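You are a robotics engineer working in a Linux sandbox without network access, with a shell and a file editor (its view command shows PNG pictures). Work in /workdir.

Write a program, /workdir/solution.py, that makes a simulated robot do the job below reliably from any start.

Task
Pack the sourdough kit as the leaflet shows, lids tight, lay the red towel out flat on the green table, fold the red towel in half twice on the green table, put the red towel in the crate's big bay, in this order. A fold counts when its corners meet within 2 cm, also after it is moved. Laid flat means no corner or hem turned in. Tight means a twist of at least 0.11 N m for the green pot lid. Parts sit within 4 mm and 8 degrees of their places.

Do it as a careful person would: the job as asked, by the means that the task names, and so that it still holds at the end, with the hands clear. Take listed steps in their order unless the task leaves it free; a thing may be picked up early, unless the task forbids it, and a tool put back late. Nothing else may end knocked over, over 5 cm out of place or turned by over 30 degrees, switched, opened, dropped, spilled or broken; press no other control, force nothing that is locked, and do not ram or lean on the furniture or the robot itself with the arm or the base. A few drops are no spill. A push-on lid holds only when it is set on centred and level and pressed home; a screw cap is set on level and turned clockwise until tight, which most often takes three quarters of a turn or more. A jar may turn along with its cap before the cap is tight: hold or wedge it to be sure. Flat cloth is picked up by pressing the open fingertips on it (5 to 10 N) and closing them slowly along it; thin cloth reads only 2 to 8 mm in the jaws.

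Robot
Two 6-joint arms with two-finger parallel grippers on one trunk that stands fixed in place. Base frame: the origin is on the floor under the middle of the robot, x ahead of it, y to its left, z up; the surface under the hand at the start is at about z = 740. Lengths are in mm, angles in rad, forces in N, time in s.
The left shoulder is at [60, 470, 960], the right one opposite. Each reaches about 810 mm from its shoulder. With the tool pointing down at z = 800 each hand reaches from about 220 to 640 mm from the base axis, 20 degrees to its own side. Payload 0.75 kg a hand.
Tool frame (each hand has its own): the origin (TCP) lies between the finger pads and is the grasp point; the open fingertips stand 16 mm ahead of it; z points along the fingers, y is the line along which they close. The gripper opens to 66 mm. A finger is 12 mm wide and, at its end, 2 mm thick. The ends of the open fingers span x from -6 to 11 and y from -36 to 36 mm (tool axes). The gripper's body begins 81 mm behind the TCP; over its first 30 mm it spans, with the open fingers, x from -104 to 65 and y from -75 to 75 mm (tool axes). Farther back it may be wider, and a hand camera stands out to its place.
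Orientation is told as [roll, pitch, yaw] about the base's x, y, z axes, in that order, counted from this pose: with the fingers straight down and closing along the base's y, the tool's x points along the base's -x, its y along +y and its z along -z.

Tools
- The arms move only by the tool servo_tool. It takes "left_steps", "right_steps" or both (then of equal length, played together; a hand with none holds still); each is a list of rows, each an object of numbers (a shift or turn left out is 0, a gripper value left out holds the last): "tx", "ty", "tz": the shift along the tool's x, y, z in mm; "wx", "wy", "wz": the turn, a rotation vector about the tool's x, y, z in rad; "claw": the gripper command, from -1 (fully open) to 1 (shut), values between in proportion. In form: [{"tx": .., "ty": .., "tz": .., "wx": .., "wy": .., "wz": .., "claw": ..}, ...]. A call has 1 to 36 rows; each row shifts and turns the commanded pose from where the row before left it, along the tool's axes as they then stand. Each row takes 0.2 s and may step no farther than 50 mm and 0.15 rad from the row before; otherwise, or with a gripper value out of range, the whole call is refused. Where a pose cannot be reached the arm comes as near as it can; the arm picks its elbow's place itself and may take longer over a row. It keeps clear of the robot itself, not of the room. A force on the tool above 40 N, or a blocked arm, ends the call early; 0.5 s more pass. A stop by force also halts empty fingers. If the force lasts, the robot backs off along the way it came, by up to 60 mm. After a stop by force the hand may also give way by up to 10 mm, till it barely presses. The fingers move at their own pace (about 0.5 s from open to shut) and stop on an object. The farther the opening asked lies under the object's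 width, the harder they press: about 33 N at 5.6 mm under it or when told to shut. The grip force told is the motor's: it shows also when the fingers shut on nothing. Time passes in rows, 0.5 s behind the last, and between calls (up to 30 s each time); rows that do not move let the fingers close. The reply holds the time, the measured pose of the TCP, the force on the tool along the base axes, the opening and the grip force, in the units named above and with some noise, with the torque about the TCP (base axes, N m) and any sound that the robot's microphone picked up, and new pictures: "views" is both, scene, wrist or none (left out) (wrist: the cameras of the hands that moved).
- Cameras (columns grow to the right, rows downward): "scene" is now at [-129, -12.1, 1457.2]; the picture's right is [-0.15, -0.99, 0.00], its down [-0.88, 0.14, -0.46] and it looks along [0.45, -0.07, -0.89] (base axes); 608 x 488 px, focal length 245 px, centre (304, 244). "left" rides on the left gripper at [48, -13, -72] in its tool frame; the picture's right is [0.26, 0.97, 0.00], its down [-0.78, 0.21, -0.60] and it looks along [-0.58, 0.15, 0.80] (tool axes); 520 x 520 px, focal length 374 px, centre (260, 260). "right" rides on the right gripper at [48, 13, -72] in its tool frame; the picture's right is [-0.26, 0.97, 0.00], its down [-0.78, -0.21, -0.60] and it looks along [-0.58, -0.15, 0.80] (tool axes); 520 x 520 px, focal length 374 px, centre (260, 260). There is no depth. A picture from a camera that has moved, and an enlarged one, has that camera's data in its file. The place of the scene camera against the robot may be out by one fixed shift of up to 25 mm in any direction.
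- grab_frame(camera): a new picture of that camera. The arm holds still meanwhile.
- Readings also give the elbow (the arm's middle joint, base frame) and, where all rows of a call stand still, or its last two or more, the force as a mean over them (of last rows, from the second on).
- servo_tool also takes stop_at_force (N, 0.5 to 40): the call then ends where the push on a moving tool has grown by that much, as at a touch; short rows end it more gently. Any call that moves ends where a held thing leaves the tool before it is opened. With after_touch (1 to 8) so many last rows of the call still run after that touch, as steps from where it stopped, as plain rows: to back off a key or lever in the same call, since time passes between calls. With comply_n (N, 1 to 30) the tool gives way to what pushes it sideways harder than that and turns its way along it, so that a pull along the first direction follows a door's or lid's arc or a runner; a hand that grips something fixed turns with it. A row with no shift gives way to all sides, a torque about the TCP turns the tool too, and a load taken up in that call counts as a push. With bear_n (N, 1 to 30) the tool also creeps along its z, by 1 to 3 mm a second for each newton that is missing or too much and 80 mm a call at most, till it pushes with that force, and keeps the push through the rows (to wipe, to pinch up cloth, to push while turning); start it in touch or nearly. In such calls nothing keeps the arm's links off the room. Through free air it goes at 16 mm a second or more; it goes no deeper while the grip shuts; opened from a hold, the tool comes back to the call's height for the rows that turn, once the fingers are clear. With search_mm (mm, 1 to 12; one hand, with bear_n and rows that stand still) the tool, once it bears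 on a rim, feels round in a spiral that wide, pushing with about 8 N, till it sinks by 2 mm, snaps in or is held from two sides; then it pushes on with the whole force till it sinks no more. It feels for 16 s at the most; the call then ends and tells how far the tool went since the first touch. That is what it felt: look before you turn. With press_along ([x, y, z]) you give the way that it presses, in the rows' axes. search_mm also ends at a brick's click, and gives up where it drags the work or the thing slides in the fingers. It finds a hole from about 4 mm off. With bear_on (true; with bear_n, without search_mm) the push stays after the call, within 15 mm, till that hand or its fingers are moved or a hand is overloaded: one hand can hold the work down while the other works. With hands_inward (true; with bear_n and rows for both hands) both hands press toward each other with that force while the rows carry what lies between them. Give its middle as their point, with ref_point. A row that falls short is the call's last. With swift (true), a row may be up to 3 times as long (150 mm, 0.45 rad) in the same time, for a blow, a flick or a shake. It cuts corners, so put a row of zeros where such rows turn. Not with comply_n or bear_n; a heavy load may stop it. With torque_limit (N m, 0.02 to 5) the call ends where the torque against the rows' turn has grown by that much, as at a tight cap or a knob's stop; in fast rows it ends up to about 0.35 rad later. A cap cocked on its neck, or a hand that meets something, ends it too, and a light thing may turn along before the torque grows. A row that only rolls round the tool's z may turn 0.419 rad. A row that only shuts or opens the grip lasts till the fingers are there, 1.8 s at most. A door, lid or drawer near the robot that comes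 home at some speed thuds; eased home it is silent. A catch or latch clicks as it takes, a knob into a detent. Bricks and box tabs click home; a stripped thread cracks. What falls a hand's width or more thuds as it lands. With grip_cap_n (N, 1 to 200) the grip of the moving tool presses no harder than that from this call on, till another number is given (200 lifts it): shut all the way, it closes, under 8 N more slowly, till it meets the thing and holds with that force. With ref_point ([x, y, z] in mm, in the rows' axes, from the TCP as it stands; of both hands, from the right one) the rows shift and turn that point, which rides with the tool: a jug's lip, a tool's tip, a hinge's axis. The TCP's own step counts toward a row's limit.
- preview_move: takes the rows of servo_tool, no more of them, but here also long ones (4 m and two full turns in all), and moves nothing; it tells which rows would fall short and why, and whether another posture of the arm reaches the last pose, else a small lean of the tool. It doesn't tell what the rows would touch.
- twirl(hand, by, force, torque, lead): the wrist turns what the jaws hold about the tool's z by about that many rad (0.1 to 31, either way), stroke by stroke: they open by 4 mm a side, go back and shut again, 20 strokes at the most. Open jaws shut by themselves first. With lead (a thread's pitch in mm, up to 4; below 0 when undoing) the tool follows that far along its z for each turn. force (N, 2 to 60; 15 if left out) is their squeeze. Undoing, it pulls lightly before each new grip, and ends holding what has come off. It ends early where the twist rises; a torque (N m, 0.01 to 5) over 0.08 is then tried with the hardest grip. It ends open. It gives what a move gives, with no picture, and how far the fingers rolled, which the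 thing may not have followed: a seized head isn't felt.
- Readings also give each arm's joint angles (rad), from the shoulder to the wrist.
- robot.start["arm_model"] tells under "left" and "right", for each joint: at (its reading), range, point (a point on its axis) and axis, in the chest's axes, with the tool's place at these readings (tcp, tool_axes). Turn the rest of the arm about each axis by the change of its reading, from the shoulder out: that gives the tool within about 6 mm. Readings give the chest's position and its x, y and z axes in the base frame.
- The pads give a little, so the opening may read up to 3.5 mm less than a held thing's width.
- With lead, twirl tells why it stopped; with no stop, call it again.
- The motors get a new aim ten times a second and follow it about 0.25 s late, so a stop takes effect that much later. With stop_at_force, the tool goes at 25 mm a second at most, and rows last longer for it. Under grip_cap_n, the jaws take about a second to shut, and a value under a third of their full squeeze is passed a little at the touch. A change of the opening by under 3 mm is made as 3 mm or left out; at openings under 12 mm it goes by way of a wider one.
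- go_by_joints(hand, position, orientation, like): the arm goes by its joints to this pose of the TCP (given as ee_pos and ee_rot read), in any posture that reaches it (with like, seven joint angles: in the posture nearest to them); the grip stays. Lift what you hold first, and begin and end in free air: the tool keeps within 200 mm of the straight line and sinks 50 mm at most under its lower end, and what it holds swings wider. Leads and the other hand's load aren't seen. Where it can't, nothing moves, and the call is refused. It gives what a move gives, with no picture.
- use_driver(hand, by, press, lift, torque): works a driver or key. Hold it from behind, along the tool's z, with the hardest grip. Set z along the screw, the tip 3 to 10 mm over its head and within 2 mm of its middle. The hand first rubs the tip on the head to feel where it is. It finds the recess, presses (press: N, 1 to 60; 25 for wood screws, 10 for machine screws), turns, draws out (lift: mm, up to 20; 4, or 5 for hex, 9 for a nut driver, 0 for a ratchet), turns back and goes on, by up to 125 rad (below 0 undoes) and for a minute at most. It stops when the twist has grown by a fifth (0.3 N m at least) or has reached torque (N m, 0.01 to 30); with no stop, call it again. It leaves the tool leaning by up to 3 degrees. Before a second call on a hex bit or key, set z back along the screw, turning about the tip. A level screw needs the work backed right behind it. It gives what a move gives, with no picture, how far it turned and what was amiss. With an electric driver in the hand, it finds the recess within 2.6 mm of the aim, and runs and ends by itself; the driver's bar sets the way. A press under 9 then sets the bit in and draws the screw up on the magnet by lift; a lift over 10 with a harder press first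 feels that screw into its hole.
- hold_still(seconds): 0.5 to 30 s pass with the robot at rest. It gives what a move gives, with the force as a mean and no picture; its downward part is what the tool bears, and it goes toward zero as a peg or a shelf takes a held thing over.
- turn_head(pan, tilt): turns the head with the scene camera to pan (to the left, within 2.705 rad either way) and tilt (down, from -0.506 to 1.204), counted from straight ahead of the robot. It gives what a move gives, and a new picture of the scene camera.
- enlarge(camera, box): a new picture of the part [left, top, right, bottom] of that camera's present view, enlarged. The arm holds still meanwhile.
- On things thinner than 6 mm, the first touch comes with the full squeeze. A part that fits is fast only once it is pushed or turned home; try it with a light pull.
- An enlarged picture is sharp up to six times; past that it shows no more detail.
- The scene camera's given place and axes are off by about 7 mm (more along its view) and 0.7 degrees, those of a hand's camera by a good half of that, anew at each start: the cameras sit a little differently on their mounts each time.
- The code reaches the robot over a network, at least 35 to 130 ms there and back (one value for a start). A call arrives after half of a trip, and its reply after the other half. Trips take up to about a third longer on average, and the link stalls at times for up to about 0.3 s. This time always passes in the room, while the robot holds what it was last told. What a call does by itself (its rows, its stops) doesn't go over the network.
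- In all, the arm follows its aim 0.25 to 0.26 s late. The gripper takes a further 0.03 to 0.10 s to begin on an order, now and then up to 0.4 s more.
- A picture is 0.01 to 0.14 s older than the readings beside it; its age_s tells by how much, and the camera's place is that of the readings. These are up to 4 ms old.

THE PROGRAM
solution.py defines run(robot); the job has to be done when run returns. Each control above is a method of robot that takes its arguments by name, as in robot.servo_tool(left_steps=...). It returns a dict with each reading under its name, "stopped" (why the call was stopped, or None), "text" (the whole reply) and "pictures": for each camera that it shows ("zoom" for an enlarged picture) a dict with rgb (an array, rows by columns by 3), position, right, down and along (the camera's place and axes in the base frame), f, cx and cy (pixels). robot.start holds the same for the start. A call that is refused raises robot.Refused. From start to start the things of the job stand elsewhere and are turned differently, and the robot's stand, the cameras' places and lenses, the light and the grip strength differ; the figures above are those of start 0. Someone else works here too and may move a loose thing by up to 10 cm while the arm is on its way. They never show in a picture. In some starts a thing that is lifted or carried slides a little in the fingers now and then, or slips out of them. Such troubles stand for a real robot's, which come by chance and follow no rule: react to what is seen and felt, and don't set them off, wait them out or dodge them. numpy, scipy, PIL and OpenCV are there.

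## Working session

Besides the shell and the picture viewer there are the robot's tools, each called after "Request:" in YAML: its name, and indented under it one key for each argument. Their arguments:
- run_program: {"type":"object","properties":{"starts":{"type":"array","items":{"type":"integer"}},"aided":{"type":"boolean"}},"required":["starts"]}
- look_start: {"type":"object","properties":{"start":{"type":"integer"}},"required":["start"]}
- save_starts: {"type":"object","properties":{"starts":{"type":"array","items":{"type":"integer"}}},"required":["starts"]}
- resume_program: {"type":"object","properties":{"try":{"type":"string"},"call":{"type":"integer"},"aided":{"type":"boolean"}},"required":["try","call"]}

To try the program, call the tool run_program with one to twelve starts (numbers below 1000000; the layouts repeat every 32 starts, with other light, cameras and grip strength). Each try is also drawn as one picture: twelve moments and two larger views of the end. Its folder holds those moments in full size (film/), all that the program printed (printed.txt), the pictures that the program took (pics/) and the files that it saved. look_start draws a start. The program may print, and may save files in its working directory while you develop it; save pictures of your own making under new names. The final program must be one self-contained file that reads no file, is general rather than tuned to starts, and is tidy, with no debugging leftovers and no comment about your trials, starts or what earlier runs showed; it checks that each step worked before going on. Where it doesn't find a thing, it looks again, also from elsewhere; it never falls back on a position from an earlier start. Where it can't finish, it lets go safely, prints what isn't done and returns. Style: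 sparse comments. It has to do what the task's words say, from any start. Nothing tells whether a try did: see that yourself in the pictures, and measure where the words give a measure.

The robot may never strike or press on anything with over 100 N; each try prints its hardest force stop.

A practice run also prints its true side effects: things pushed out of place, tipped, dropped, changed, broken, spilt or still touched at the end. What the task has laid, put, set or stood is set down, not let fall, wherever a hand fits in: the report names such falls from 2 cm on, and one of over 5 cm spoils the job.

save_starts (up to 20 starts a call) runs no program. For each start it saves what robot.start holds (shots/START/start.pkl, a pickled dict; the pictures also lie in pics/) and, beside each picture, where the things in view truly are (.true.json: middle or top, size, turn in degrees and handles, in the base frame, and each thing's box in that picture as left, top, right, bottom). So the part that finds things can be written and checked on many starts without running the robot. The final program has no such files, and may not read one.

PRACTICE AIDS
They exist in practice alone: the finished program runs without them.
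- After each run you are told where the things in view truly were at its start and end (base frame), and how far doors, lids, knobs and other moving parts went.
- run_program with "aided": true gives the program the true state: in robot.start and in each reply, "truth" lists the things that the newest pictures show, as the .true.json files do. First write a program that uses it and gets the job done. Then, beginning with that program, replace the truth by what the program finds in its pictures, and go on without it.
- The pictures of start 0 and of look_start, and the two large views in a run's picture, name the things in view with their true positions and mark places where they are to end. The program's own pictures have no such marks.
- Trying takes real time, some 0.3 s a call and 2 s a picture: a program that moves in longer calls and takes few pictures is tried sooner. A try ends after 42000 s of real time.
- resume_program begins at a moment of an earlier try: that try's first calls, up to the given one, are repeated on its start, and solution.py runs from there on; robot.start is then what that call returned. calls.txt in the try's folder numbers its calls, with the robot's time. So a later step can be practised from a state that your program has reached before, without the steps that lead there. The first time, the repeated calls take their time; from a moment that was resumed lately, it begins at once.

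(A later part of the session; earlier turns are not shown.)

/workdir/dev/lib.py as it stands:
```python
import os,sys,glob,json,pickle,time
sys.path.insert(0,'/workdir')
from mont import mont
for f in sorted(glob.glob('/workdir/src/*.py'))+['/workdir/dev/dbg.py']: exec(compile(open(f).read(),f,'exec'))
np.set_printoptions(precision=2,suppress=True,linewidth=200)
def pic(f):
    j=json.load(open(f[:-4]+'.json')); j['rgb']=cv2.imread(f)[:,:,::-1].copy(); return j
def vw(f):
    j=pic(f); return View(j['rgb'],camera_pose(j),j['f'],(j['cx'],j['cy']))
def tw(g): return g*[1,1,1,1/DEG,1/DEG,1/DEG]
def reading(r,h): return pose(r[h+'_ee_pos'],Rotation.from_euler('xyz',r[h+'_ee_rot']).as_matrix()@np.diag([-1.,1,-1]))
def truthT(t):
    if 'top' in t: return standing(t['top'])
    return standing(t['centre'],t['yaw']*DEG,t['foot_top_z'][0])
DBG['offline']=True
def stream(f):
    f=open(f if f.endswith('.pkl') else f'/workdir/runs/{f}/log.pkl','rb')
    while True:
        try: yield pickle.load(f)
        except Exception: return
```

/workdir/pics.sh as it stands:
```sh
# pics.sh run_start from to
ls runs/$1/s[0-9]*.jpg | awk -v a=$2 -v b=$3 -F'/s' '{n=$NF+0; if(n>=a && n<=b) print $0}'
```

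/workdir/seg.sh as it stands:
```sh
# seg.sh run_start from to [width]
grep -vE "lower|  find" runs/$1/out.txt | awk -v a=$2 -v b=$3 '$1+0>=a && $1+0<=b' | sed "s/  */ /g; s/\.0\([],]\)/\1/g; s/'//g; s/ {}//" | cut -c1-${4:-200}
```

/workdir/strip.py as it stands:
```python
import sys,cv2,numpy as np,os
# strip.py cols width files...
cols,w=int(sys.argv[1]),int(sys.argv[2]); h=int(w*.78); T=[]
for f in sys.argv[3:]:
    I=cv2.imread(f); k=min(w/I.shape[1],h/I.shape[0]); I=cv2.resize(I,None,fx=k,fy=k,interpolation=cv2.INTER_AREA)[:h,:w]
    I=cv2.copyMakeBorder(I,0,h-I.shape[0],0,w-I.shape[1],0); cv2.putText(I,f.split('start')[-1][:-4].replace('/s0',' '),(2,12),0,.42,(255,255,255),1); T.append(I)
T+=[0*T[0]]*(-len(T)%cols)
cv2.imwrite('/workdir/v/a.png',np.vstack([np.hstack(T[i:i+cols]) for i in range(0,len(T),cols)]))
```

View /workdir/v/a.png

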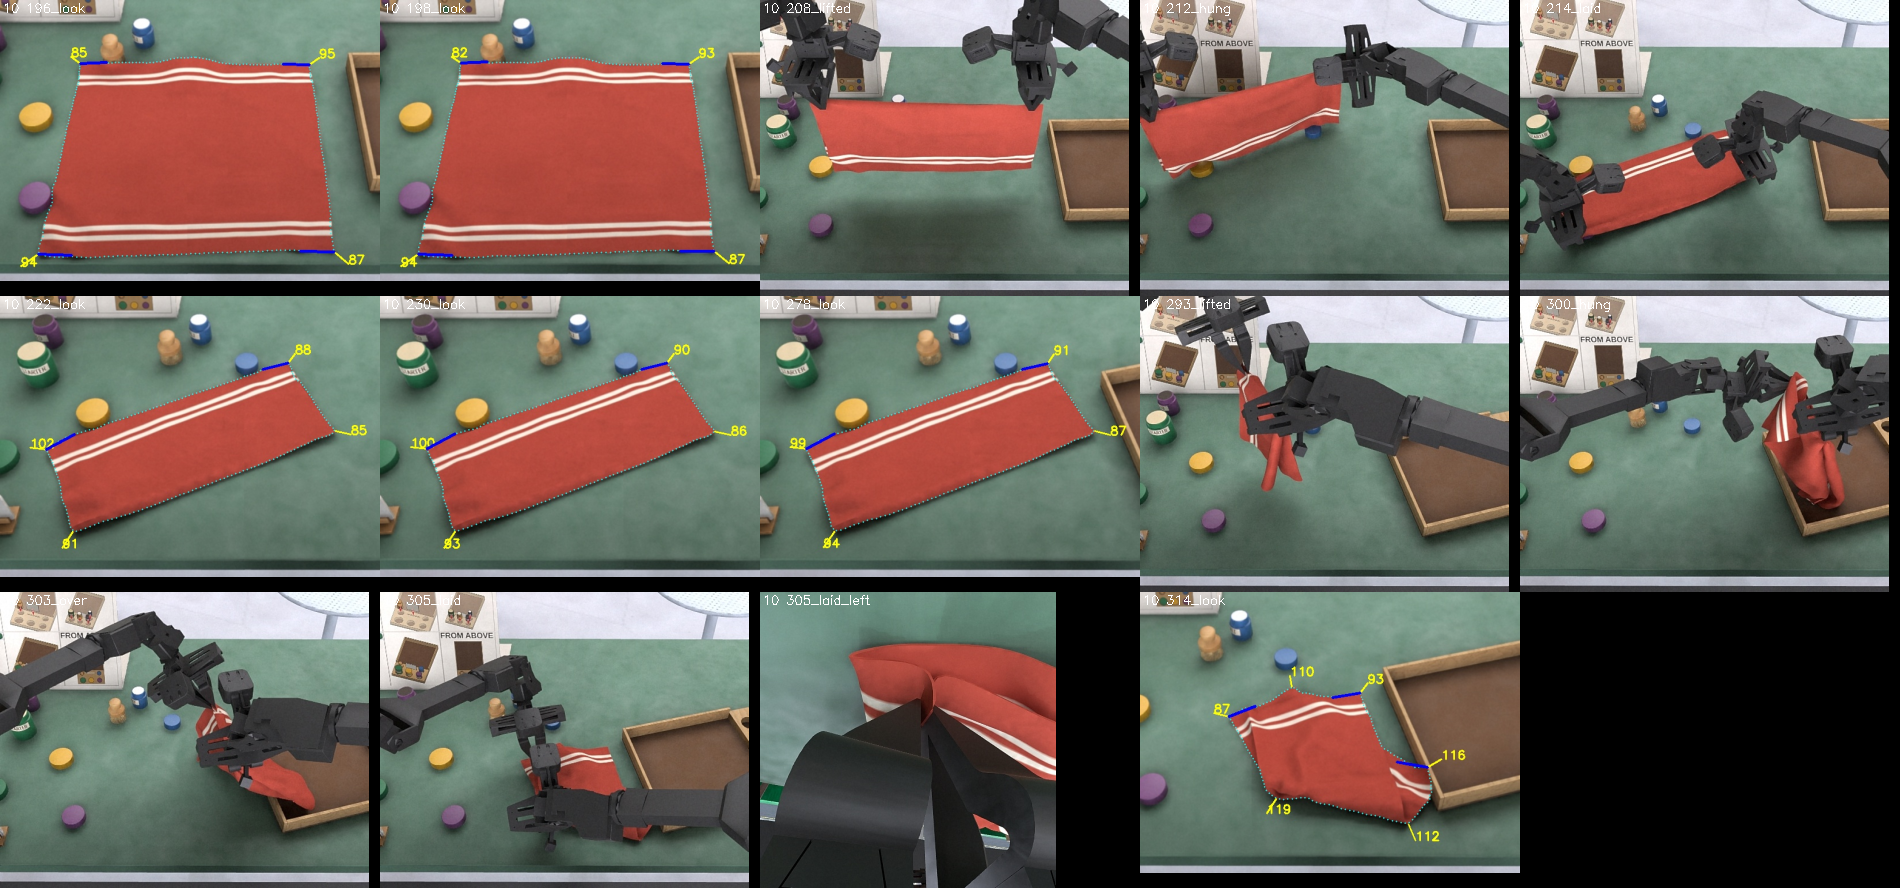

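```bash
cd /workdir && bash seg.sh 032_start10 290 306 260; for a in "25 404 436" "42 384 426" "57 297 334"; do set -- $a; echo "=== $1"; bash seg.sh 032_start$1 $2 $3 220 | grep -vE "sight|TRUE| look" | head -60; done; python3 strip.py 6 320 $(bash pics.sh 032_start19 440 472) $(bash pics.sh 032_start25 404 436) $(bash pics.sh 032_start42 384 426) $(bash pics.sh 032_start57 297 334)
```

```text
290 443s pinch right [379.6 129.8 742. ] lean 38 [2.9 1.3 2.5] 8.0 50.0 23
292 448s moved True [(left, array([-5.3, -1.3, 2.5]), 3.5, 19, [12.3, -8.2, 2.6]), (right, array([ 1.9, -11.6, -3.7]), 2.5, 42, [1.8, 0.6, -4.3])]
293 448s CLOTH lifted [[538, 218, 807], [546, 210, 823], [509, 239, 809], [519, 228, 807]] 0.07 999.0
297 477s moved True [(left, array([-7.4, -0.7, 4.7]), 2.5, 64, [-10.2, 7.1, 0.3]), (right, array([-3.5, -6.6, -4. ]), 2.5, 24, [7.4, 6.7, -0.5])]
299 490s moved True [(left, array([-8.8, -4. , 5.8]), 2.5, 73, [-2, -0.4, 2.3]), (right, array([ 1.6, -5. , -3.7]), 2.5, 24, [2.2, 1.3, 2.2])]
300 490s CLOTH hung [[434, -140, 746], [524, -52, 828], [459, -120, 867], [415, -126, 746]] 0.11 961.0
302 505s moved True [(left, array([-2. , -0.9, 6.7]), 2.5, 31, [8.7, -8.8, -0.4]), (right, array([ 0.2, -3.9, -2.2]), 2.5, 25, [-2.9, -7.3, 0.8])]
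303 505s CLOTH over [[434, -140, 746], [549, -69, 769], [493, 41, 741], [415, -126, 746]] 0.21 900.0
304 508s moved True [(left, array([2.9, 0.7, 2.4]), 2.5, 23, [-12.2, 6.6, 2.7]), (right, array([2.1, 0. , 2.7]), 2.5, 30, [-0.8, -1.9, 3.7])]
305 508s CLOTH laid [[363, -127, 789], [535, -27, 741], [492, 86, 741], [354, -118, 781]] 0.31 789.0
=== 25
404 678s CHECKPOINT fetched
406 678s CLOTH [[601, 24, 749], [611, 38, 746], [404, 351, 741], [401, 335, 741]] 0.49 767.0
411 689s moved True [(left, array([ 1.6, -0.5, 0.5]), 50.1, 22, [12.5, -5.3, -3.3]), (right, array([-2. , -0.4, -1.5]), 49.8, 41, [-5.5, -12.6, 1.7])]
413 698s pinch left [509.5 188.3 742. ] lean 23 [ 0.2 -1.1 2.3] 7.0 50.0 20
413 698s pinch right [385.1 130.2 742. ] lean 41 [ 1.8 -0.2 2.1] 5.0 50.0 20
415 704s moved True [(left, array([-0.6, -1.2, 0.1]), 2, 19, [8.9, -5.7, 1.5]), (right, array([2. , 0.6, 3.7]), 2.2, 44, [7.3, 14.8, 1.8])]
416 704s CLOTH lifted [[420, 133, 753], [516, 184, 812], [499, 179, 784], [397, 182, 743]] 0.11 994.0
419 722s moved True [(left, array([-7.2, -6.5, -2.3]), 2, 73, [5.8, -5.6, -4.4]), (right, array([0.9, 1. , 3.1]), 2.2, 24, [6.7, 7.1, 0.5])]
420 724s moved True [(left, array([-6.1, -5.6, 0.1]), 2, 70, [-9.9, 6.9, 3]), (right, array([2.1, 0.7, 4.3]), 2.2, 24, [1.6, -0.1, 3])]
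421 724s CLOTH hung [[426, -81, 758], [551, -67, 811], [567, -60, 808], [369, -73, 741]] 0.13 944.0
423 738s moved True [(left, array([-0.6, -2.4, -1.3]), 2.2, 27, [11.9, -11, -0.4]), (right, array([ 1.6, -0.3, 1.4]), 2.2, 26, [-2.8, -7, -0.4])]
424 738s CLOTH over [[427, -81, 755], [541, -76, 759], [538, -38, 780], [367, -75, 741]] 0.2 891.0
425 742s moved True [(left, array([ 1.3, -2.8, 1. ]), 2.2, 24, [10.8, -8.5, -3.4]), (right, array([4.4, 0.7, 4.2]), 2.2, 33, [2, 0.4, 3.9])]
426 742s CLOTH laid [[398, -109, 776], [530, 9, 741], [519, -18, 741], [361, -55, 745]] 0.29 790.0
435 755s CLOTH [[398, -107, 782], [530, 10, 741], [519, -16, 741], [361, -55, 745]] 0.32 788.0
435 755s TOWEL TROUBLE the second fold is uneven
=== 42
384 605s CHECKPOINT fetched
386 605s CLOTH [[431, 382, 741], [435, 379, 746], [613, 32, 741], [605, 29, 741]] 0.51 759.0
391 616s moved True [(left, array([ 0.7, 0.6, -2.2]), 50, 22, [2.8, -1.3, 0.9]), (right, array([-2.2, 3. , 2.2]), 50.3, 39, [-4.9, -13.6, 2.6])]
393 621s ! servo_tool {stopped: stopped in row 5 (right hand): the held thing left the tool; the commanded pose is now the measured one}
395 629s pinch left [505.8 192.8 742. ] lean 22 [0.1 0.7 2.2] 2.2 8.5 20
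395 629s pinch right [385.6 130.9 742. ] lean 40 [1.6 0.5 3.3] 3.7 8.5 20
396 630s ! servo_tool {right hand out of reach, approached as far as the arm can: row 1 (row 1: the arm is stretched; short by 0.0 mm and 0.052 rad)}
398 634s ! servo_tool {stopped: stopped in row 3 (left hand): the held thing left the tool; the commanded pose is now the measured one}
400 643s pinch left [505.8 192.8 742. ] lean 22 [0.2 0.5 1.8] 6.7 25.5 23
400 643s pinch right [385.6 130.9 742. ] lean 40 [ 1.8 -1.1 2.9] 3.0 25.5 23
401 645s ! servo_tool {right hand out of reach, approached as far as the arm can: row 1 (row 1: the arm is stretched; short by 0.0 mm and 0.07 rad)}
403 650s pinch right [385.6 130.9 742. ] lean 40 [2.9 2.4 3.1] 9.2 50.0 26
405 655s moved True [(left, array([-3.6, -2.1, 5. ]), 3, 19, [3.2, -2.2, -2]), (right, array([ -1.7, -13.8, -4.8]), 8.1, 43, [5.5, 10.6, -0.7])]
406 655s CLOTH lifted [[524, 207, 798], [514, 220, 802], [522, 172, 801], [500, 179, 792]] 0.06 996.0
409 672s moved True [(left, array([-28.8, -19.5, -0.7]), 2.2, 73, [-4, -0.4, -1.4]), (right, array([ 4.9, -18. , -10.3]), 8.5, 24, [9.1, 4.7, 1.3])]
410 673s moved True [(left, array([-25.8, -18.9, 3.1]), 2.2, 71, [-14.4, 9.2, 1.6]), (right, array([ 6.3, -17.1, -10.5]), 8.5, 24, [7.3, 0.7, 3])]
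411 673s CLOTH hung [[488, -30, 824], [474, -69, 829], [511, -46, 823], [498, -46, 799]] 0.08 951.0
413 688s moved True [(left, array([-1.9, -3.8, 5.3]), 2.2, 30, [9.5, -9.3, 0.4]), (right, array([ -2.6, -9.9, -10.3]), 8.1, 25, [-2.2, -8.3, 0.8])]
414 688s CLOTH over [[526, -82, 746], [473, -66, 780], [542, -93, 746], [503, -105, 746]] 0.17 897.0
415 692s moved True [(left, array([ 2.9, -4.4, 3.4]), 1.9, 23, [11.6, -8.3, -4.5]), (right, array([ 7.6, -4.7, 1.2]), 4.1, 31, [0.1, -5.2, 7.1])]
416 692s CLOTH laid [[480, -70, 767], [513, -45, 741], [511, -47, 746], [445, -82, 775]] 0.27 775.0
425 706s CLOTH [[476, -71, 762], [509, -40, 741], [505, -41, 745], [442, -83, 762]] 0.29 765.0
425 706s TOWEL TROUBLE the second fold is uneven
=== 57
297 472s CHECKPOINT fetched
299 472s CLOTH [[419, 356, 791], [397, 356, 753], [606, 30, 741], [612, 38, 743]] 0.49 791.0
304 482s moved True [(left, array([ 3. , -0.7, 1.9]), 50.4, 22, [12.1, -5.1, -4]), (right, array([-2.1, 2.4, 1.8]), 49.8, 39, [-2.8, -7.3, 2.4])]
306 487s ! servo_tool {stopped: stopped in row 5 (right hand): the held thing left the tool; the commanded pose is now the measured one}
308 490s pinch left [506.9 191.6 742. ] lean 22 [1.2 0.8 2.4] 3.5 8.8 20
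308 490s pinch right [381.8 130.2 742. ] lean 40 [0. 0.7 2.3] 4.0 8.8 20
311 497s pinch left [506.9 191.6 742. ] lean 22 [-0.4 0. 3.5] 7.5 50.0 23
313 502s moved True [(left, array([-4.4, -1.1, 0.5]), 2.8, 19, [0.6, -0.8, -3.4]), (right, array([ 0.7, -9.4, -1. ]), 3.9, 43, [4.5, 7.8, -1.7])]
314 502s CLOTH lifted [[504, 216, 788], [439, 168, 759], [468, 151, 757], [525, 220, 820]] 0.08 993.0
317 519s moved True [(left, array([-34.3, -21.6, -0.4]), 2.4, 73, [-0.5, -6, -3.6]), (right, array([ 6.3, -10.8, -3.4]), 3.9, 24, [9.5, 6.3, -0.6])]
318 520s moved True [(left, array([-32.6, -21. , 2.4]), 2.4, 71, [-3.3, -2.6, 2]), (right, array([ 7.9, -9.2, -2.3]), 3.9, 24, [5.7, -0.8, 2.4])]
319 520s CLOTH hung [[507, -68, 798], [431, -83, 766], [442, -80, 765], [515, -46, 822]] 0.1 940.0
321 535s moved True [(left, array([-4. , -2.9, 5.2]), 2.3, 28, [9.5, -8.3, -0.3]), (right, array([-0. , -4.2, -1. ]), 3.9, 26, [-2.7, -6.6, 0.6])]
322 535s CLOTH over [[520, -92, 760], [431, -83, 765], [442, -80, 765], [558, -61, 751]] 0.2 896.0
323 538s moved True [(left, array([ 3.6, -2.7, 1.7]), 2.3, 24, [11.8, -9.4, -3.9]), (right, array([5.7, 2.1, 6. ]), 4.1, 33, [0.9, -0.3, 5])]
324 538s CLOTH laid [[496, -22, 764], [414, -80, 773], [429, -76, 784], [531, -3, 741]] 0.28 784.0
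333 551s CLOTH [[497, -20, 764], [415, -79, 773], [430, -76, 784], [531, -3, 741]] 0.31 784.0
333 551s TOWEL TROUBLE the second fold is uneven
```

View /workdir/v/a.png

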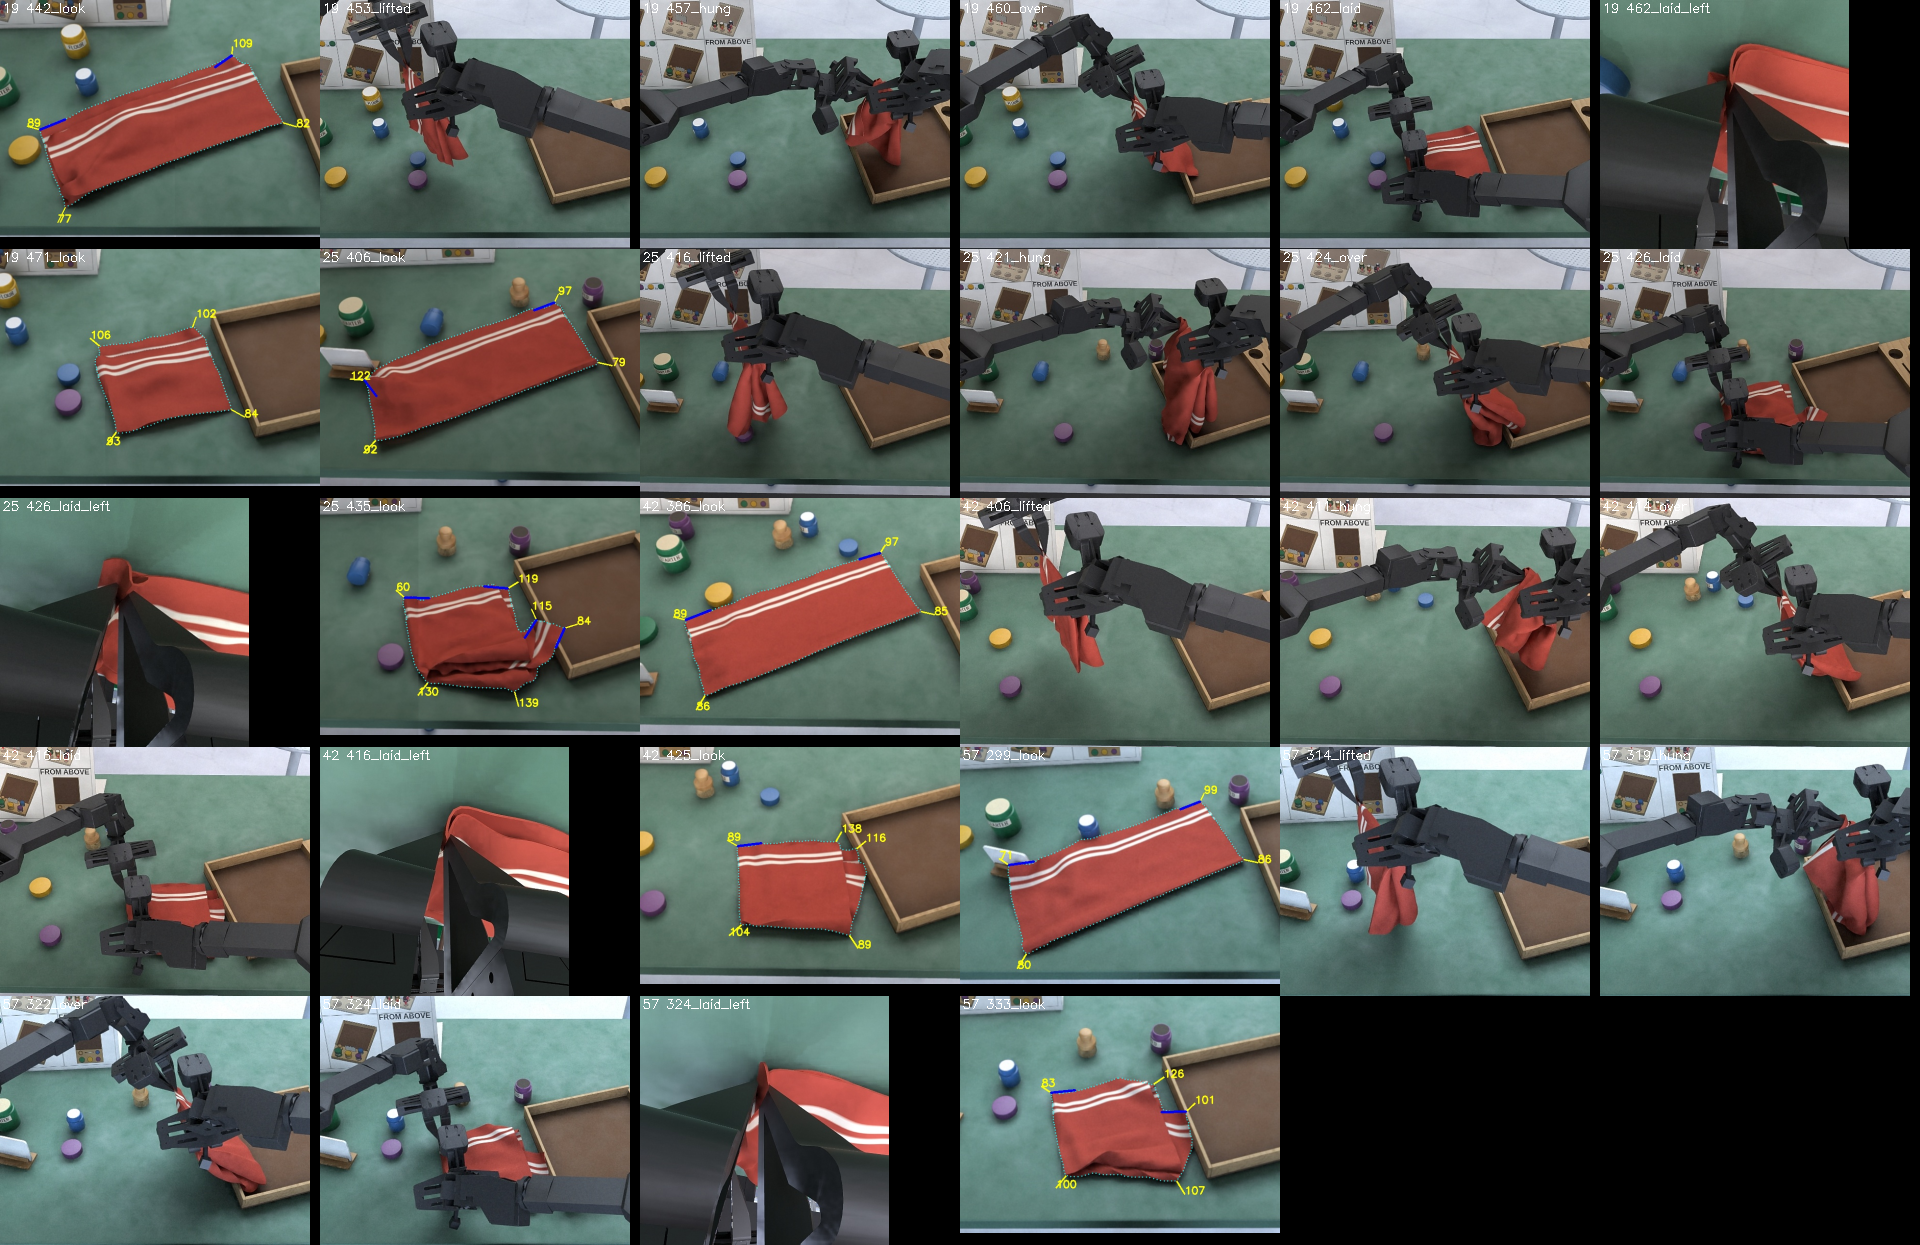

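```bash
cd /workdir; ls runs | grep -v '\.py' | awk -F_ '{print $1}' | uniq -c | tr '\n' ';'; ls dev
```

```text
      1 003;      1 004;      3 005;      8 006;      2 007;      4 008;      1 009;      3 010;      2 011;      2 012;      4 013;      8 014;      7 015;      1 016;      1 017;      1 018;      8 019;      1 020;     12 021;      1 022;      1 023;      1 024;      1 025;      1 026;      1 027;     12 028;      1 029;      1 030;     12 031;     12 032;      2 src;70_towel_021.py
75_fold_026.py
an1.py
base0.py
cal_1.pkl
cal_11.pkl
col0.py
crate0.py
crate1.py
dbg.py
err0.pkl
err5.pkl
fin0.py
geo0.py
h1.py
h2.py
h3.py
h4.py
holds.pkl
ident.py
kin0.py
kmock.py
lib.py
mock.py
outl.pkl
packed.pkl
plan_pic.py
replay.py
src_027
src_028
src_030b
state.py
t1.py
t10.py
t11.py
t12.py
t13.py
t14.py
t15.py
t16.py
t17.py
t18.py
t19.py
t2.py
t20.py
t21.py
t22.py
t23.py
t24.py
t25.py
t26.py
t27.py
t28.py
t29.py
t3.py
t30.py
t31.py
t32.py
t33.py
t34.py
t35.py
t36.py
t37.py
t38.py
t4.py
t40.py
t41.py
t42.py
t43.py
t44.py
t45.py
t46.py
t47.py
t48.py
t49.py
t5.py
t50.py
t51.py
t52.py
t53.py
t54.py
t55.py
t56.py
t57.py
t58.py
t59.py
t6.py
t60.py
t61.py
t62.py
t63.py
t64.py
t65.py
t66.py
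t67.py
t68.py
t7.py
t8.py
t9.py
tl.py
tm.py
v49.pkl
vis0.py
vv.py
x1.py
x10.py
x11.py
x12.py
x2.py
x2_028.py
x3.py
x4.py
x5.py
x6.py
x7.py
x8.py
x9.py
```

```bash
cd /workdir && for r in 019 021 028 031; do echo "#### $r"; awk '/def fold_lengthwise|def fold\(|def fold_across|def stow|def halve/,0' runs/$r.py | awk '/^# ------/{exit} {print}' | grep -v "^$" | cut -c1-170 | head -75; done
```

```text
#### 019
    def fold_lengthwise(self):
        """Lifts the towel by its middle line, so that both halves hang, and lays them down together."""
        corners = self.look().corners()
        ends = corners[2:].mean(0), corners[:2].mean(0)
        along = unit(ends[0] - ends[1])
        for arm, end in zip(self.rig.arms, ends):
            self.pinch(arm, end - 22 * arm.sign * along, bearing(along))
        self.yaws = {arm: -arm.sign * np.pi / 2 for arm in self.yaws}
        span, length = self.span() + 6, SHORT / 2
        self.move(self.abreast(length, span, length - 40), self.abreast(length + 30, span, length + 40),
                  self.abreast(300, span, length + 30), rest=2)
        snap(self.rig, 'hang1')  #DBG
        self.move(*[self.abreast(x, span, z) for x, z in ((295, length), (150, length - 70), (50, 20), (30, 8))], speed=160)
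        self.let_go(self.rig.arms, 22, -X)
    def fold_across(self):
        arm, corners = self.rig.left, self.look().corners()
        along = unit(corners[2:].mean(0) - corners[:2].mean(0))
        self.pinch(arm, corners.mean(0), bearing(along) - np.pi / 2)
        spot, length = self.place(arm) * (1, 1, 0), LONG / 2
        for k in range(2):
            self.move({arm: spot + (length + 50) * Z}, {arm: spot - 60 * along + (length + 35) * Z}, rest=2)
            snap(self.rig, 'hang2')  #DBG
            self.move(*[{arm: spot + x * along + z * Z} for x, z in ((-55, length + 10), (85, length - 60), (210, 20), (240, 10))], speed=160)
            snap(self.rig, 'laid2')  #DBG
        self.let_go([arm], 22, along)
def draw(view, things, others=(), scale=1):
    I = cv2.resize(np.uint8(view.rgb[..., ::-1] * (0.6 + 0.4 * view.clear[..., None])), None, fx=scale, fy=scale, interpolation=cv2.INTER_CUBIC)
    for t in things:
        if t.T is None: continue
        P, u, n = trace(view, t, others)
        if len(P) < 2: continue
        o, s = probe(view, t.tint, u, n, 2)
        for a, oo, ss in zip(u, o, s):
            cv2.circle(I, tuple(int(x) for x in ((a + .5) * scale - .5) * 16), 14, (255, 255, 0) if ss > .3 and abs(oo) < 1.5 else (0, 0, 255), -1, cv2.LINE_AA, 4)
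    return I
import sys as _sys, pickle as _pickle, time as _time, os as _os
np.set_printoptions(precision=1, suppress=True, linewidth=220)
DBG = {'n': 0, 'truth': {}, 't': 0, 'out': None, 'log': None, 'offline': False, 't0': _time.time()}
TRUE_NAMES = {'crate': 'sourdough kit crate', 'green pot': 'starter pot', 'yellow pot': 'flour pot', 'purple pot': 'seed pot', 'blue pot': 'salt pot', 'brush': 'round flo
              'scraper': 'small bowl scraper', 'green lid': 'green pot lid', 'yellow lid': 'yellow pot lid', 'purple lid': 'purple pot lid', 'blue lid': 'blue pot lid'}
def tw(g): return g * [1, 1, 1, 1 / DEG, 1 / DEG, 1 / DEG]
def log(*a):
    if DBG['offline']: return print(*a)
    if DBG['out'] is None: DBG['out'] = open('out.txt', 'w', buffering=1)
    print(f"{DBG['n']} {DBG['t']:.0f}s", *a, file=DBG['out'])
def record(name, k, r):
    DBG['n'] += 1; DBG['t'] = r.get('time_s', DBG['t'])
    for t in r.get('truth') or []: DBG['truth'][t['name']] = t
    if DBG['offline']: return
    if DBG['log'] is None: DBG['log'] = open('log.pkl', 'wb')
    _pickle.dump((name, k, {a: b for a, b in r.items() if a != 'pictures'}, _time.time() - DBG['t0']), DBG['log']); DBG['log'].flush()
    odd = {a: b for a, b in r.items() if not a.startswith(('left_', 'right_', 'chest', 'head')) and 'joints allow' not in a and 'times; it has' not in a and a != 'taken' 
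    if odd: log('  !', name, odd)
def show(tag, view, things=(), others=()):
    if not DBG['offline']: cv2.imwrite(f"d{DBG['n']:04d}_{tag}.jpg", draw(view, things, others))
def truth(thing, raw=False):
    t = DBG['truth'].get(TRUE_NAMES.get(thing.name, thing.name))
    if raw: return log('  RAW', t)
    if t and thing.T is not None:
        log('  TRUE', thing.name, t['centre'], 'tilt', t['tilt'], 'yaw', t['yaw'], 'est-true', thing.middle - t['centre'] - DBG.get('gauge', 0), 'tilt %.1f' % (tilt(thing
def gauge(scene):
    t = DBG['truth'].get('green table')
    if t: DBG['gauge'] = scene.table.foot - t['top']; log('gauge', DBG['gauge'])
def seated(packer, part):
    t = DBG['truth'].get(TRUE_NAMES.get(part.name, part.name)); c = DBG['truth'].get('sourdough kit crate')
    if t and c:
        C = standing(c['centre'], bearing(packer.scene.crate.T[:3, 0]))
        log('  SEAT', part.name, np.array(t['centre']) - carry(C @ part.seat, part.height / 2 * Z), 'tilt', t['tilt'], 'yaw', t['yaw'], 'z', t['foot_top_z'], 'crate', c['
def snap(rig, tag, cams=()):
    if DBG['offline']: return
    u = rig.head.project(np.array([470, 60, 830.]))
    rgb = rig.call('enlarge', camera='scene', box=[u[0] - 115, u[1] - 92, u[0] + 115, u[1] + 92])['pictures']['zoom']['rgb']
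    cv2.imwrite(f"s{DBG['n']:04d}_{tag}.jpg", np.asarray(rgb)[..., ::-1])
    rig.call('grab_frame', camera='scene'); cloth(tag)
    for c in cams:
#### 021
    def fold_lengthwise(self):
        """Lifts the towel by its middle line, so that both halves hang, and lays them down together."""
        def plan(outline):
            c = outline.corners()
            ends, way = (c[2:].mean(0), c[:2].mean(0)), unit(c[1] + c[2] - c[0] - c[3])
            return {arm: Grasp(end + 18 * unit(c.mean(0) - end) + OFFSETS[0] * way, way, 0) for arm, end in zip(self.rig.arms, ends)}
        self.pinch(plan, False)
        self.yaws = {arm: -arm.sign * np.pi / 2 for arm in self.yaws}
        span, length = self.span() + 4, (SHORT - GAPE) / 2
        self.move({arm: self.place(arm) + 100 * Z for arm in self.yaws}, self.abreast(SHORT / 2, span, length + 45), speed=150)
        span = self.stretch(SHORT / 2, length + 45, span + 10)
        self.lay(self.abreast(50, span, 0), -X, length)
        again(self, self.abreast(50, span, 0), -X, length)  #DBG
        self.slip_off(-X)
    def fold_across(self):
        arm, length = self.rig.left, (LONG - GAPE) / 2
        def plan(outline):
            c = outline.corners()
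            way = unit(c[2] + c[3] - c[0] - c[1])
            return {arm: Grasp(c.mean(0) + OFFSETS[1] * way, way, 0)}
        way = -self.pinch(plan, False, 5)[arm]
        spot = self.place(arm) * (1, 1, 0)
        self.move({arm: spot + (length + 60) * Z}, speed=150)
        end = {arm: spot + (spot[1] + self.origin[1] + 10) * way}
        self.lay(end, way, length + 10)
        again(self, end, way, length + 10)  #DBG
        self.slip_off(way)
    def stow(self):
        """Lifts the folded towel by its last fold and lays it into the bay."""
        arm, crate, length = self.rig.right, self.scene.crate, LONG / 2 - GAPE - 5
        def plan(outline):
            c = outline.corners()
            way = unit(c[2] + c[3] - c[0] - c[1])
            return {arm: Grasp(c[:2].mean(0) + (GAPE / 2 + OFFSETS[2]) * way, way, 0)}
        behind = self.pinch(plan, height=8)[arm]
        turn, relief, options = self.yaws[arm] - bearing(-behind), Relief(self.scene, 'towel'), []
        for way in np.array([X, -X, Y, -Y]) @ crate.T[:3, :3].T:
            end = carry(crate.T, Crate.BAY) + (length - LONG / 4) * way
            T = reaching(arm, end + 14 * Z, bearing(way) + turn, arm.radial(end))
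            start = reaching(arm, end + (length + 45) * (Z - way), bearing(way) + turn, arm.radial(end - (length + 45) * way))
            options.append((relief.cost(arm, T, hand_points(24)) + 40 * arm.strain(start) ** 3 + 180 - tilt(T) / DEG
                            + 50 * max(way @ crate.T[:3, 1], 0), way, end))
        cost, way, end = min(options, key=first)
        log('stow', cost, way, end)  #DBG
        self.move({arm: self.place(arm) + (length + 110) * Z}, speed=150)
        snap(self.rig, 'carry')  #DBG
        self.yaws[arm] = bearing(way) + turn
        end = end - self.origin
        self.move({arm: end + (length + 110) * Z - (length + 10) * way}, rest=3, speed=150)
        self.move(*[{arm: end - back * way + z * Z} for back, z in ((length + 10, length + 20), (length - 75, length - 50), (18, 34), (0, 20))], speed=120)
        snap(self.rig, 'bay', ['right'])  #DBG
        self.slip_off(way)
def draw(view, things, others=(), scale=1):
    I = cv2.resize(np.uint8(view.rgb[..., ::-1] * (0.6 + 0.4 * view.clear[..., None])), None, fx=scale, fy=scale, interpolation=cv2.INTER_CUBIC)
    for t in things:
        if t.T is None: continue
        P, u, n = trace(view, t, others)
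        if len(P) < 2: continue
        o, s = probe(view, t.tint, u, n, 2)
        for a, oo, ss in zip(u, o, s):
            cv2.circle(I, tuple(int(x) for x in ((a + .5) * scale - .5) * 16), 14, (255, 255, 0) if ss > .3 and abs(oo) < 1.5 else (0, 0, 255), -1, cv2.LINE_AA, 4)
    return I
import sys as _sys, pickle as _pickle, time as _time, os as _os
np.set_printoptions(precision=1, suppress=True, linewidth=220)
DBG = {'n': 0, 'truth': {}, 't': 0, 'out': None, 'log': None, 'offline': False, 't0': _time.time()}
TRUE_NAMES = {'crate': 'sourdough kit crate', 'green pot': 'starter pot', 'yellow pot': 'flour pot', 'purple pot': 'seed pot', 'blue pot': 'salt pot', 'brush': 'round flo
              'scraper': 'small bowl scraper', 'green lid': 'green pot lid', 'yellow lid': 'yellow pot lid', 'purple lid': 'purple pot lid', 'blue lid': 'blue pot lid'}
def tw(g): return g * [1, 1, 1, 1 / DEG, 1 / DEG, 1 / DEG]
def log(*a):
    if DBG['offline']: return print(*a)
    if DBG['out'] is None: DBG['out'] = open('out.txt', 'w', buffering=1)
    print(f"{DBG['n']} {DBG['t']:.0f}s", *a, file=DBG['out'])
def record(name, k, r):
    DBG['n'] += 1; DBG['t'] = r.get('time_s', DBG['t'])
    for t in r.get('truth') or []: DBG['truth'][t['name']] = t
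#### 028
    def halve(self, length, sides, margins, spine, angle, lead, height):
        """Lifts the towel by the middles of two sides, so that both halves hang, and lays them down together."""
        def plan(outline, deeper):
            left, right = outline.middles()[sides]
            along = unit(left - right)
            return np.array([left - (margins[0] + deeper) * along, right + margins[1] * along]) + 2.5 * np.cross(along, Z)
        self.lift(Drape(self.hands, (length - GAPE) / 2), plan, height).lay(spine + GAPE / 2 * heading(angle), angle, lead)
        self.hands.slip_off(-heading(angle))
        return self.look(height + 3)
    def fold_lengthwise(self):
        """Leaves the doubled towel aslant, so that each hand reaches the middle of one long side."""
        x = max(self.origin[0] + 65, 355)
        outline = self.halve(SHORT, [3, 1], (18, 18), np.array([x, 1.3 * x - 376, TABLE]), 25 * DEG, 20, 2)
        log('fold1', np.int32(outline.stripe_depths(*outline.corners[[1, 2]])))  #DBG
        if not outline.measures(LONG, SHORT / 2, 22):
            raise Trouble('the first fold is uneven')
    def fold_across(self):
        spine = np.array([max(self.origin[0] + 15, 310), 145, TABLE])
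        if not self.halve(LONG, [2, 0], (20, 12), spine, -15 * DEG, 48, 5).measures(SHORT / 2, LONG / 2, 22):
            raise Trouble('the second fold is uneven')
    def stow(self):
        """Scoops the folded towel up by its last fold and draws it into the bay over the far wall, which combs it."""
        def plan(outline, deeper):
            left, right = outline.corners[[3, 0]]
            along = unit(left - right)
            return np.array([left - 22 * along, right + 16 * along]) + (gape / 2 - 10 + deeper) * np.cross(along, Z)
        gape = OPEN
        gape = DBG.get('gape', gape)  #DBG
        crate = self.scene.crate
        angle = bearing(crate.T[:3, 0])
        drape = self.lift(Drape(self.hands, LONG / 2 - gape + 10, True, gape=gape), plan, 8)
        drape.lay(carry(crate.T, Crate.BAY) - (drape.length - LONG / 4) * heading(angle), angle, 48)
        self.hands.slip_off(-heading(angle), gape - 15)
        self.scene.survey()
        outline = self.look(12)
        if (np.abs(carry(inverse(crate.T), outline.points) - Crate.BAY) > 133).any() or not outline.measures(SHORT / 2, LONG / 2, 28):
            raise Trouble('the towel does not lie folded in the bay')
#### 031
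    def halve(self, drape, sides, margins, spine, angle, lead):
        """Lifts the towel by the middles of two sides, so that both halves hang, and lays them down together."""
        def plan(outline, deeper):
            left, right = outline.middles()[sides]
            along = unit(left - right)
            return np.array([left - (margins[0] + deeper) * along, right + margins[1] * along]) + 2.5 * np.cross(along, Z)
        self.lift(drape, plan, 3).comb()
        drape.lay(spine + GAPE / 2 * heading(angle), angle, lead)
        self.hands.slip_off(-heading(angle))
        return self.look(4)
    def square(self, outline, angle, ground=TABLE, wall=np.inf):
        """Pushes the four layers back to a common line at either edge of the far left corner."""
        axes = spin(angle * Z)
        points = outline.view.onto(outline.view.project(outline.points), ground) @ axes
        far, left, _ = points[norm(outline.points - outline.corners[2], axis=1) < 75].max(0, initial=-np.inf)
        if far == -np.inf:
            raise Trouble('a corner of the folded towel is turned in')
        arm = min(self.rig.arms, key=lambda arm: norm(outline.corners[2] - arm.shoulder))
        yaw = angle - arm.sign * np.pi / 2
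        def at(x, y, roll=0):
            return reaching(arm, axes @ (x, y, ground), spin(-roll * DEG * axes[:, 1]) @ downward(yaw), 0, yaw, 0.5)
        far = min(far, wall - 5)
        start = at(min(far + 9, wall - 7), left - 24, 20)
        self.hands.approach({arm: start}, 0)
        self.hands.plough(arm, start, at(far - 23, left - 24))
        self.hands.plough(arm, at(far - 38, left + 13), at(far - 38, left - 9))
        self.rig.park()
        return self.look(ground - TABLE + 8)
    def fold_lengthwise(self):
        """Leaves the doubled towel aslant, so that each hand reaches the middle of one long side."""
        x = max(self.origin[0] + 65, 355)
        drape = Drape(self.hands, (SHORT - GAPE) / 2)
        outline = self.halve(drape, [3, 1], (18, 18), np.array([x, 1.3 * x - 376, TABLE]), 25 * DEG, 15)
        outline = self.iron(outline, [2, 1], 4)
        log('fold1', np.int32(outline.stripe_depths(*outline.corners[[1, 2]])))  #DBG
        if not outline.measures(LONG, SHORT / 2 - 2, 15):
            raise Trouble('the first fold is uneven')
    def fold_across(self):
        drape, angle = Drape(self.hands, (LONG - GAPE) / 2, doubled=self.rig.left), -15 * DEG
        outline = self.halve(drape, [2, 0], (24, 12), np.array([max(self.origin[0] + 15, 310), 145, TABLE]), angle, 40)
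        if not self.square(self.iron(outline, [2], 8), angle).measures(SHORT / 2 - 5, LONG / 2 - 10, 28):
            raise Trouble('the second fold is uneven')
    def stow(self):
        """Takes the folded towel by the pleat of its last fold and draws it into the bay over the far wall."""
        def plan(outline, deeper):
            left, right = outline.corners[[3, 0]]
            along = unit(left - right)
            return np.array([left - 26 * along, right + 16 * along]) + deeper * np.cross(along, Z)
        crate = self.scene.crate
        angle = bearing(crate.T[:3, 0])
        drape = self.lift(Drape(self.hands, (LONG - GAPE) / 2 - 4, NEAR), plan, 10)
        drape.lay(carry(crate.T, Crate.BAY - (76, 8, 0)), angle, 40)
        self.hands.slip_off(-heading(angle), 12)
        self.scene.survey()
        wall = carry(crate.T, Crate.BAY) @ crate.T[:3, 0] + 118
        outline = self.square(self.iron(self.look(10), [2], 12), bearing(crate.T[:3, 0]), TABLE + Crate.FLOOR, wall)
        inside = (np.abs(carry(inverse(crate.T), outline.points) - Crate.BAY) < 135).all()
        if not inside or not outline.measures(SHORT / 2 - 8, LONG / 2 - 18, 38):
            raise Trouble('the towel does not lie folded in the bay')
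```

```bash
cd /workdir && cat dev/t51.py; cd dev; for r in 019 021 022 023 024 025 026 027 028 029 030 031 032; do python3 t51.py "$r" 2>&1 | cut -c1-200; done | head -70
```

```text
# folded states seen in looks
from lib import *
import re,ast
for d in sorted(glob.glob('../runs/%s_start*' % sys.argv[1])):
    if not os.path.exists(d+'/out.txt'): continue
    out=[];last=None
    for l in open(d+'/out.txt'):
        m=re.match(r'(\d+) (\d+)s +CLOTH (\w*) *(\[\[.*?\]\]) ([\d.]+) ([\d.]+)',l)
        if not m or m.group(3) in('hung','laid'): continue
        C=np.array(ast.literal_eval(m.group(4)),float); op=float(m.group(5)); top=float(m.group(6))
        if top>800: continue
        g=[norm(C[a]-C[b]) for a,b in((0,1),(3,2),(0,3),(1,2))]
        if last is not None and np.abs(C-last).max()<3: continue
        last=C
        if max(g[:2])<90 and op>.42 and min(g[2:])>300: out.append('%s:H(%d,%d)'%(m.group(1),*g[:2]))
        elif max(g)<110 and op>.19: out.append('%s:Q(%d,%d,%d,%d)'%(m.group(1),*g))
    if out: print(d[8:].replace('_start','/'),' '.join(out))
021/1 175:H(5,13) 194:Q(46,20,53,13) 198:Q(88,25,47,73)
021/10 183:H(12,9) 201:Q(29,37,16,38) 205:Q(10,42,11,29) 210:Q(10,42,11,29) 220:Q(25,44,18,64)
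021/3 186:H(20,10) 190:H(19,11) 204:Q(33,26,9,42) 208:Q(36,31,7,52) 223:Q(46,56,32,77)
021/5 302:H(25,19) 306:H(23,19) 320:Q(44,19,81,32) 324:Q(73,18,104,31) 340:Q(54,24,45,55) 345:Q(57,26,46,57)
023/1 21:H(20,41) 26:H(20,41)
025/10 25:H(24,53)
027/10 32:H(6,6) 53:Q(5,29,5,32) 121:Q(18,42,30,51)
028/10 533:H(25,30) 555:Q(31,17,15,37) 609:Q(42,6,15,51)
028/11 1359:H(12,16) 1375:H(13,13) 1389:H(11,14)
028/19 343:H(9,8) 364:Q(107,93,25,25) 523:H(30,18) 544:Q(27,12,30,34) 597:Q(37,13,20,46)
028/5 973:H(7,10)
030/10 48:H(7,7) 72:H(21,5) 86:H(19,5) 102:H(17,25) 124:Q(43,14,11,20) 133:Q(41,14,12,17) 228:Q(49,25,27,12) 237:Q(45,22,24,14)
031/34 1072:H(12,8) 1080:H(12,10) 1108:Q(18,15,21,9) 1117:Q(19,14,22,8) 1124:Q(19,10,13,3) 1130:Q(17,15,20,7) 1135:Q(18,15,19,7) 1190:Q(14,43,34,3) 1199:Q(19,44,31,2) 1206:Q(18,27,24,5) 1212:Q(13,36,2
031/44 805:H(16,5) 836:Q(38,20,8,41) 844:Q(38,21,8,41) 850:Q(32,19,5,39) 856:Q(37,19,8,40) 861:Q(37,21,8,40)
031/48 1037:H(1,8) 1069:Q(2,14,18,33) 1077:Q(1,12,18,31) 1083:Q(5,10,5,17) 1089:Q(2,11,15,26) 1094:Q(1,11,17,28) 1147:Q(2,6,22,16) 1155:Q(6,6,14,13) 1161:Q(3,5,21,21) 1166:Q(3,4,21,17) 1259:Q(4,4,22,1
031/50 989:H(8,9) 997:H(8,9) 1023:Q(37,9,3,42) 1032:Q(37,9,3,42) 1039:Q(25,9,5,29) 1045:Q(35,8,2,41) 1125:Q(32,11,9,31) 1134:Q(28,11,9,27) 1141:Q(19,3,10,15) 1147:Q(29,11,7,29) 1152:Q(31,13,8,33) 1355
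031/53 881:H(5,9) 889:H(4,7)
031/55 902:H(7,3) 934:Q(33,10,27,7) 942:Q(34,11,27,7) 948:Q(22,5,16,5) 954:Q(32,8,27,6)
031/61 1550:H(25,20) 1559:H(23,20)
032/10 222:H(6,15)
032/19 385:H(31,41) 393:H(31,43) 471:Q(27,93,79,4)
032/24 512:H(27,80)
032/25 370:H(17,5) 378:H(17,16)
032/42 330:H(8,8) 425:Q(49,77,36,5) 478:Q(48,76,36,5)
032/57 272:H(43,10)
```

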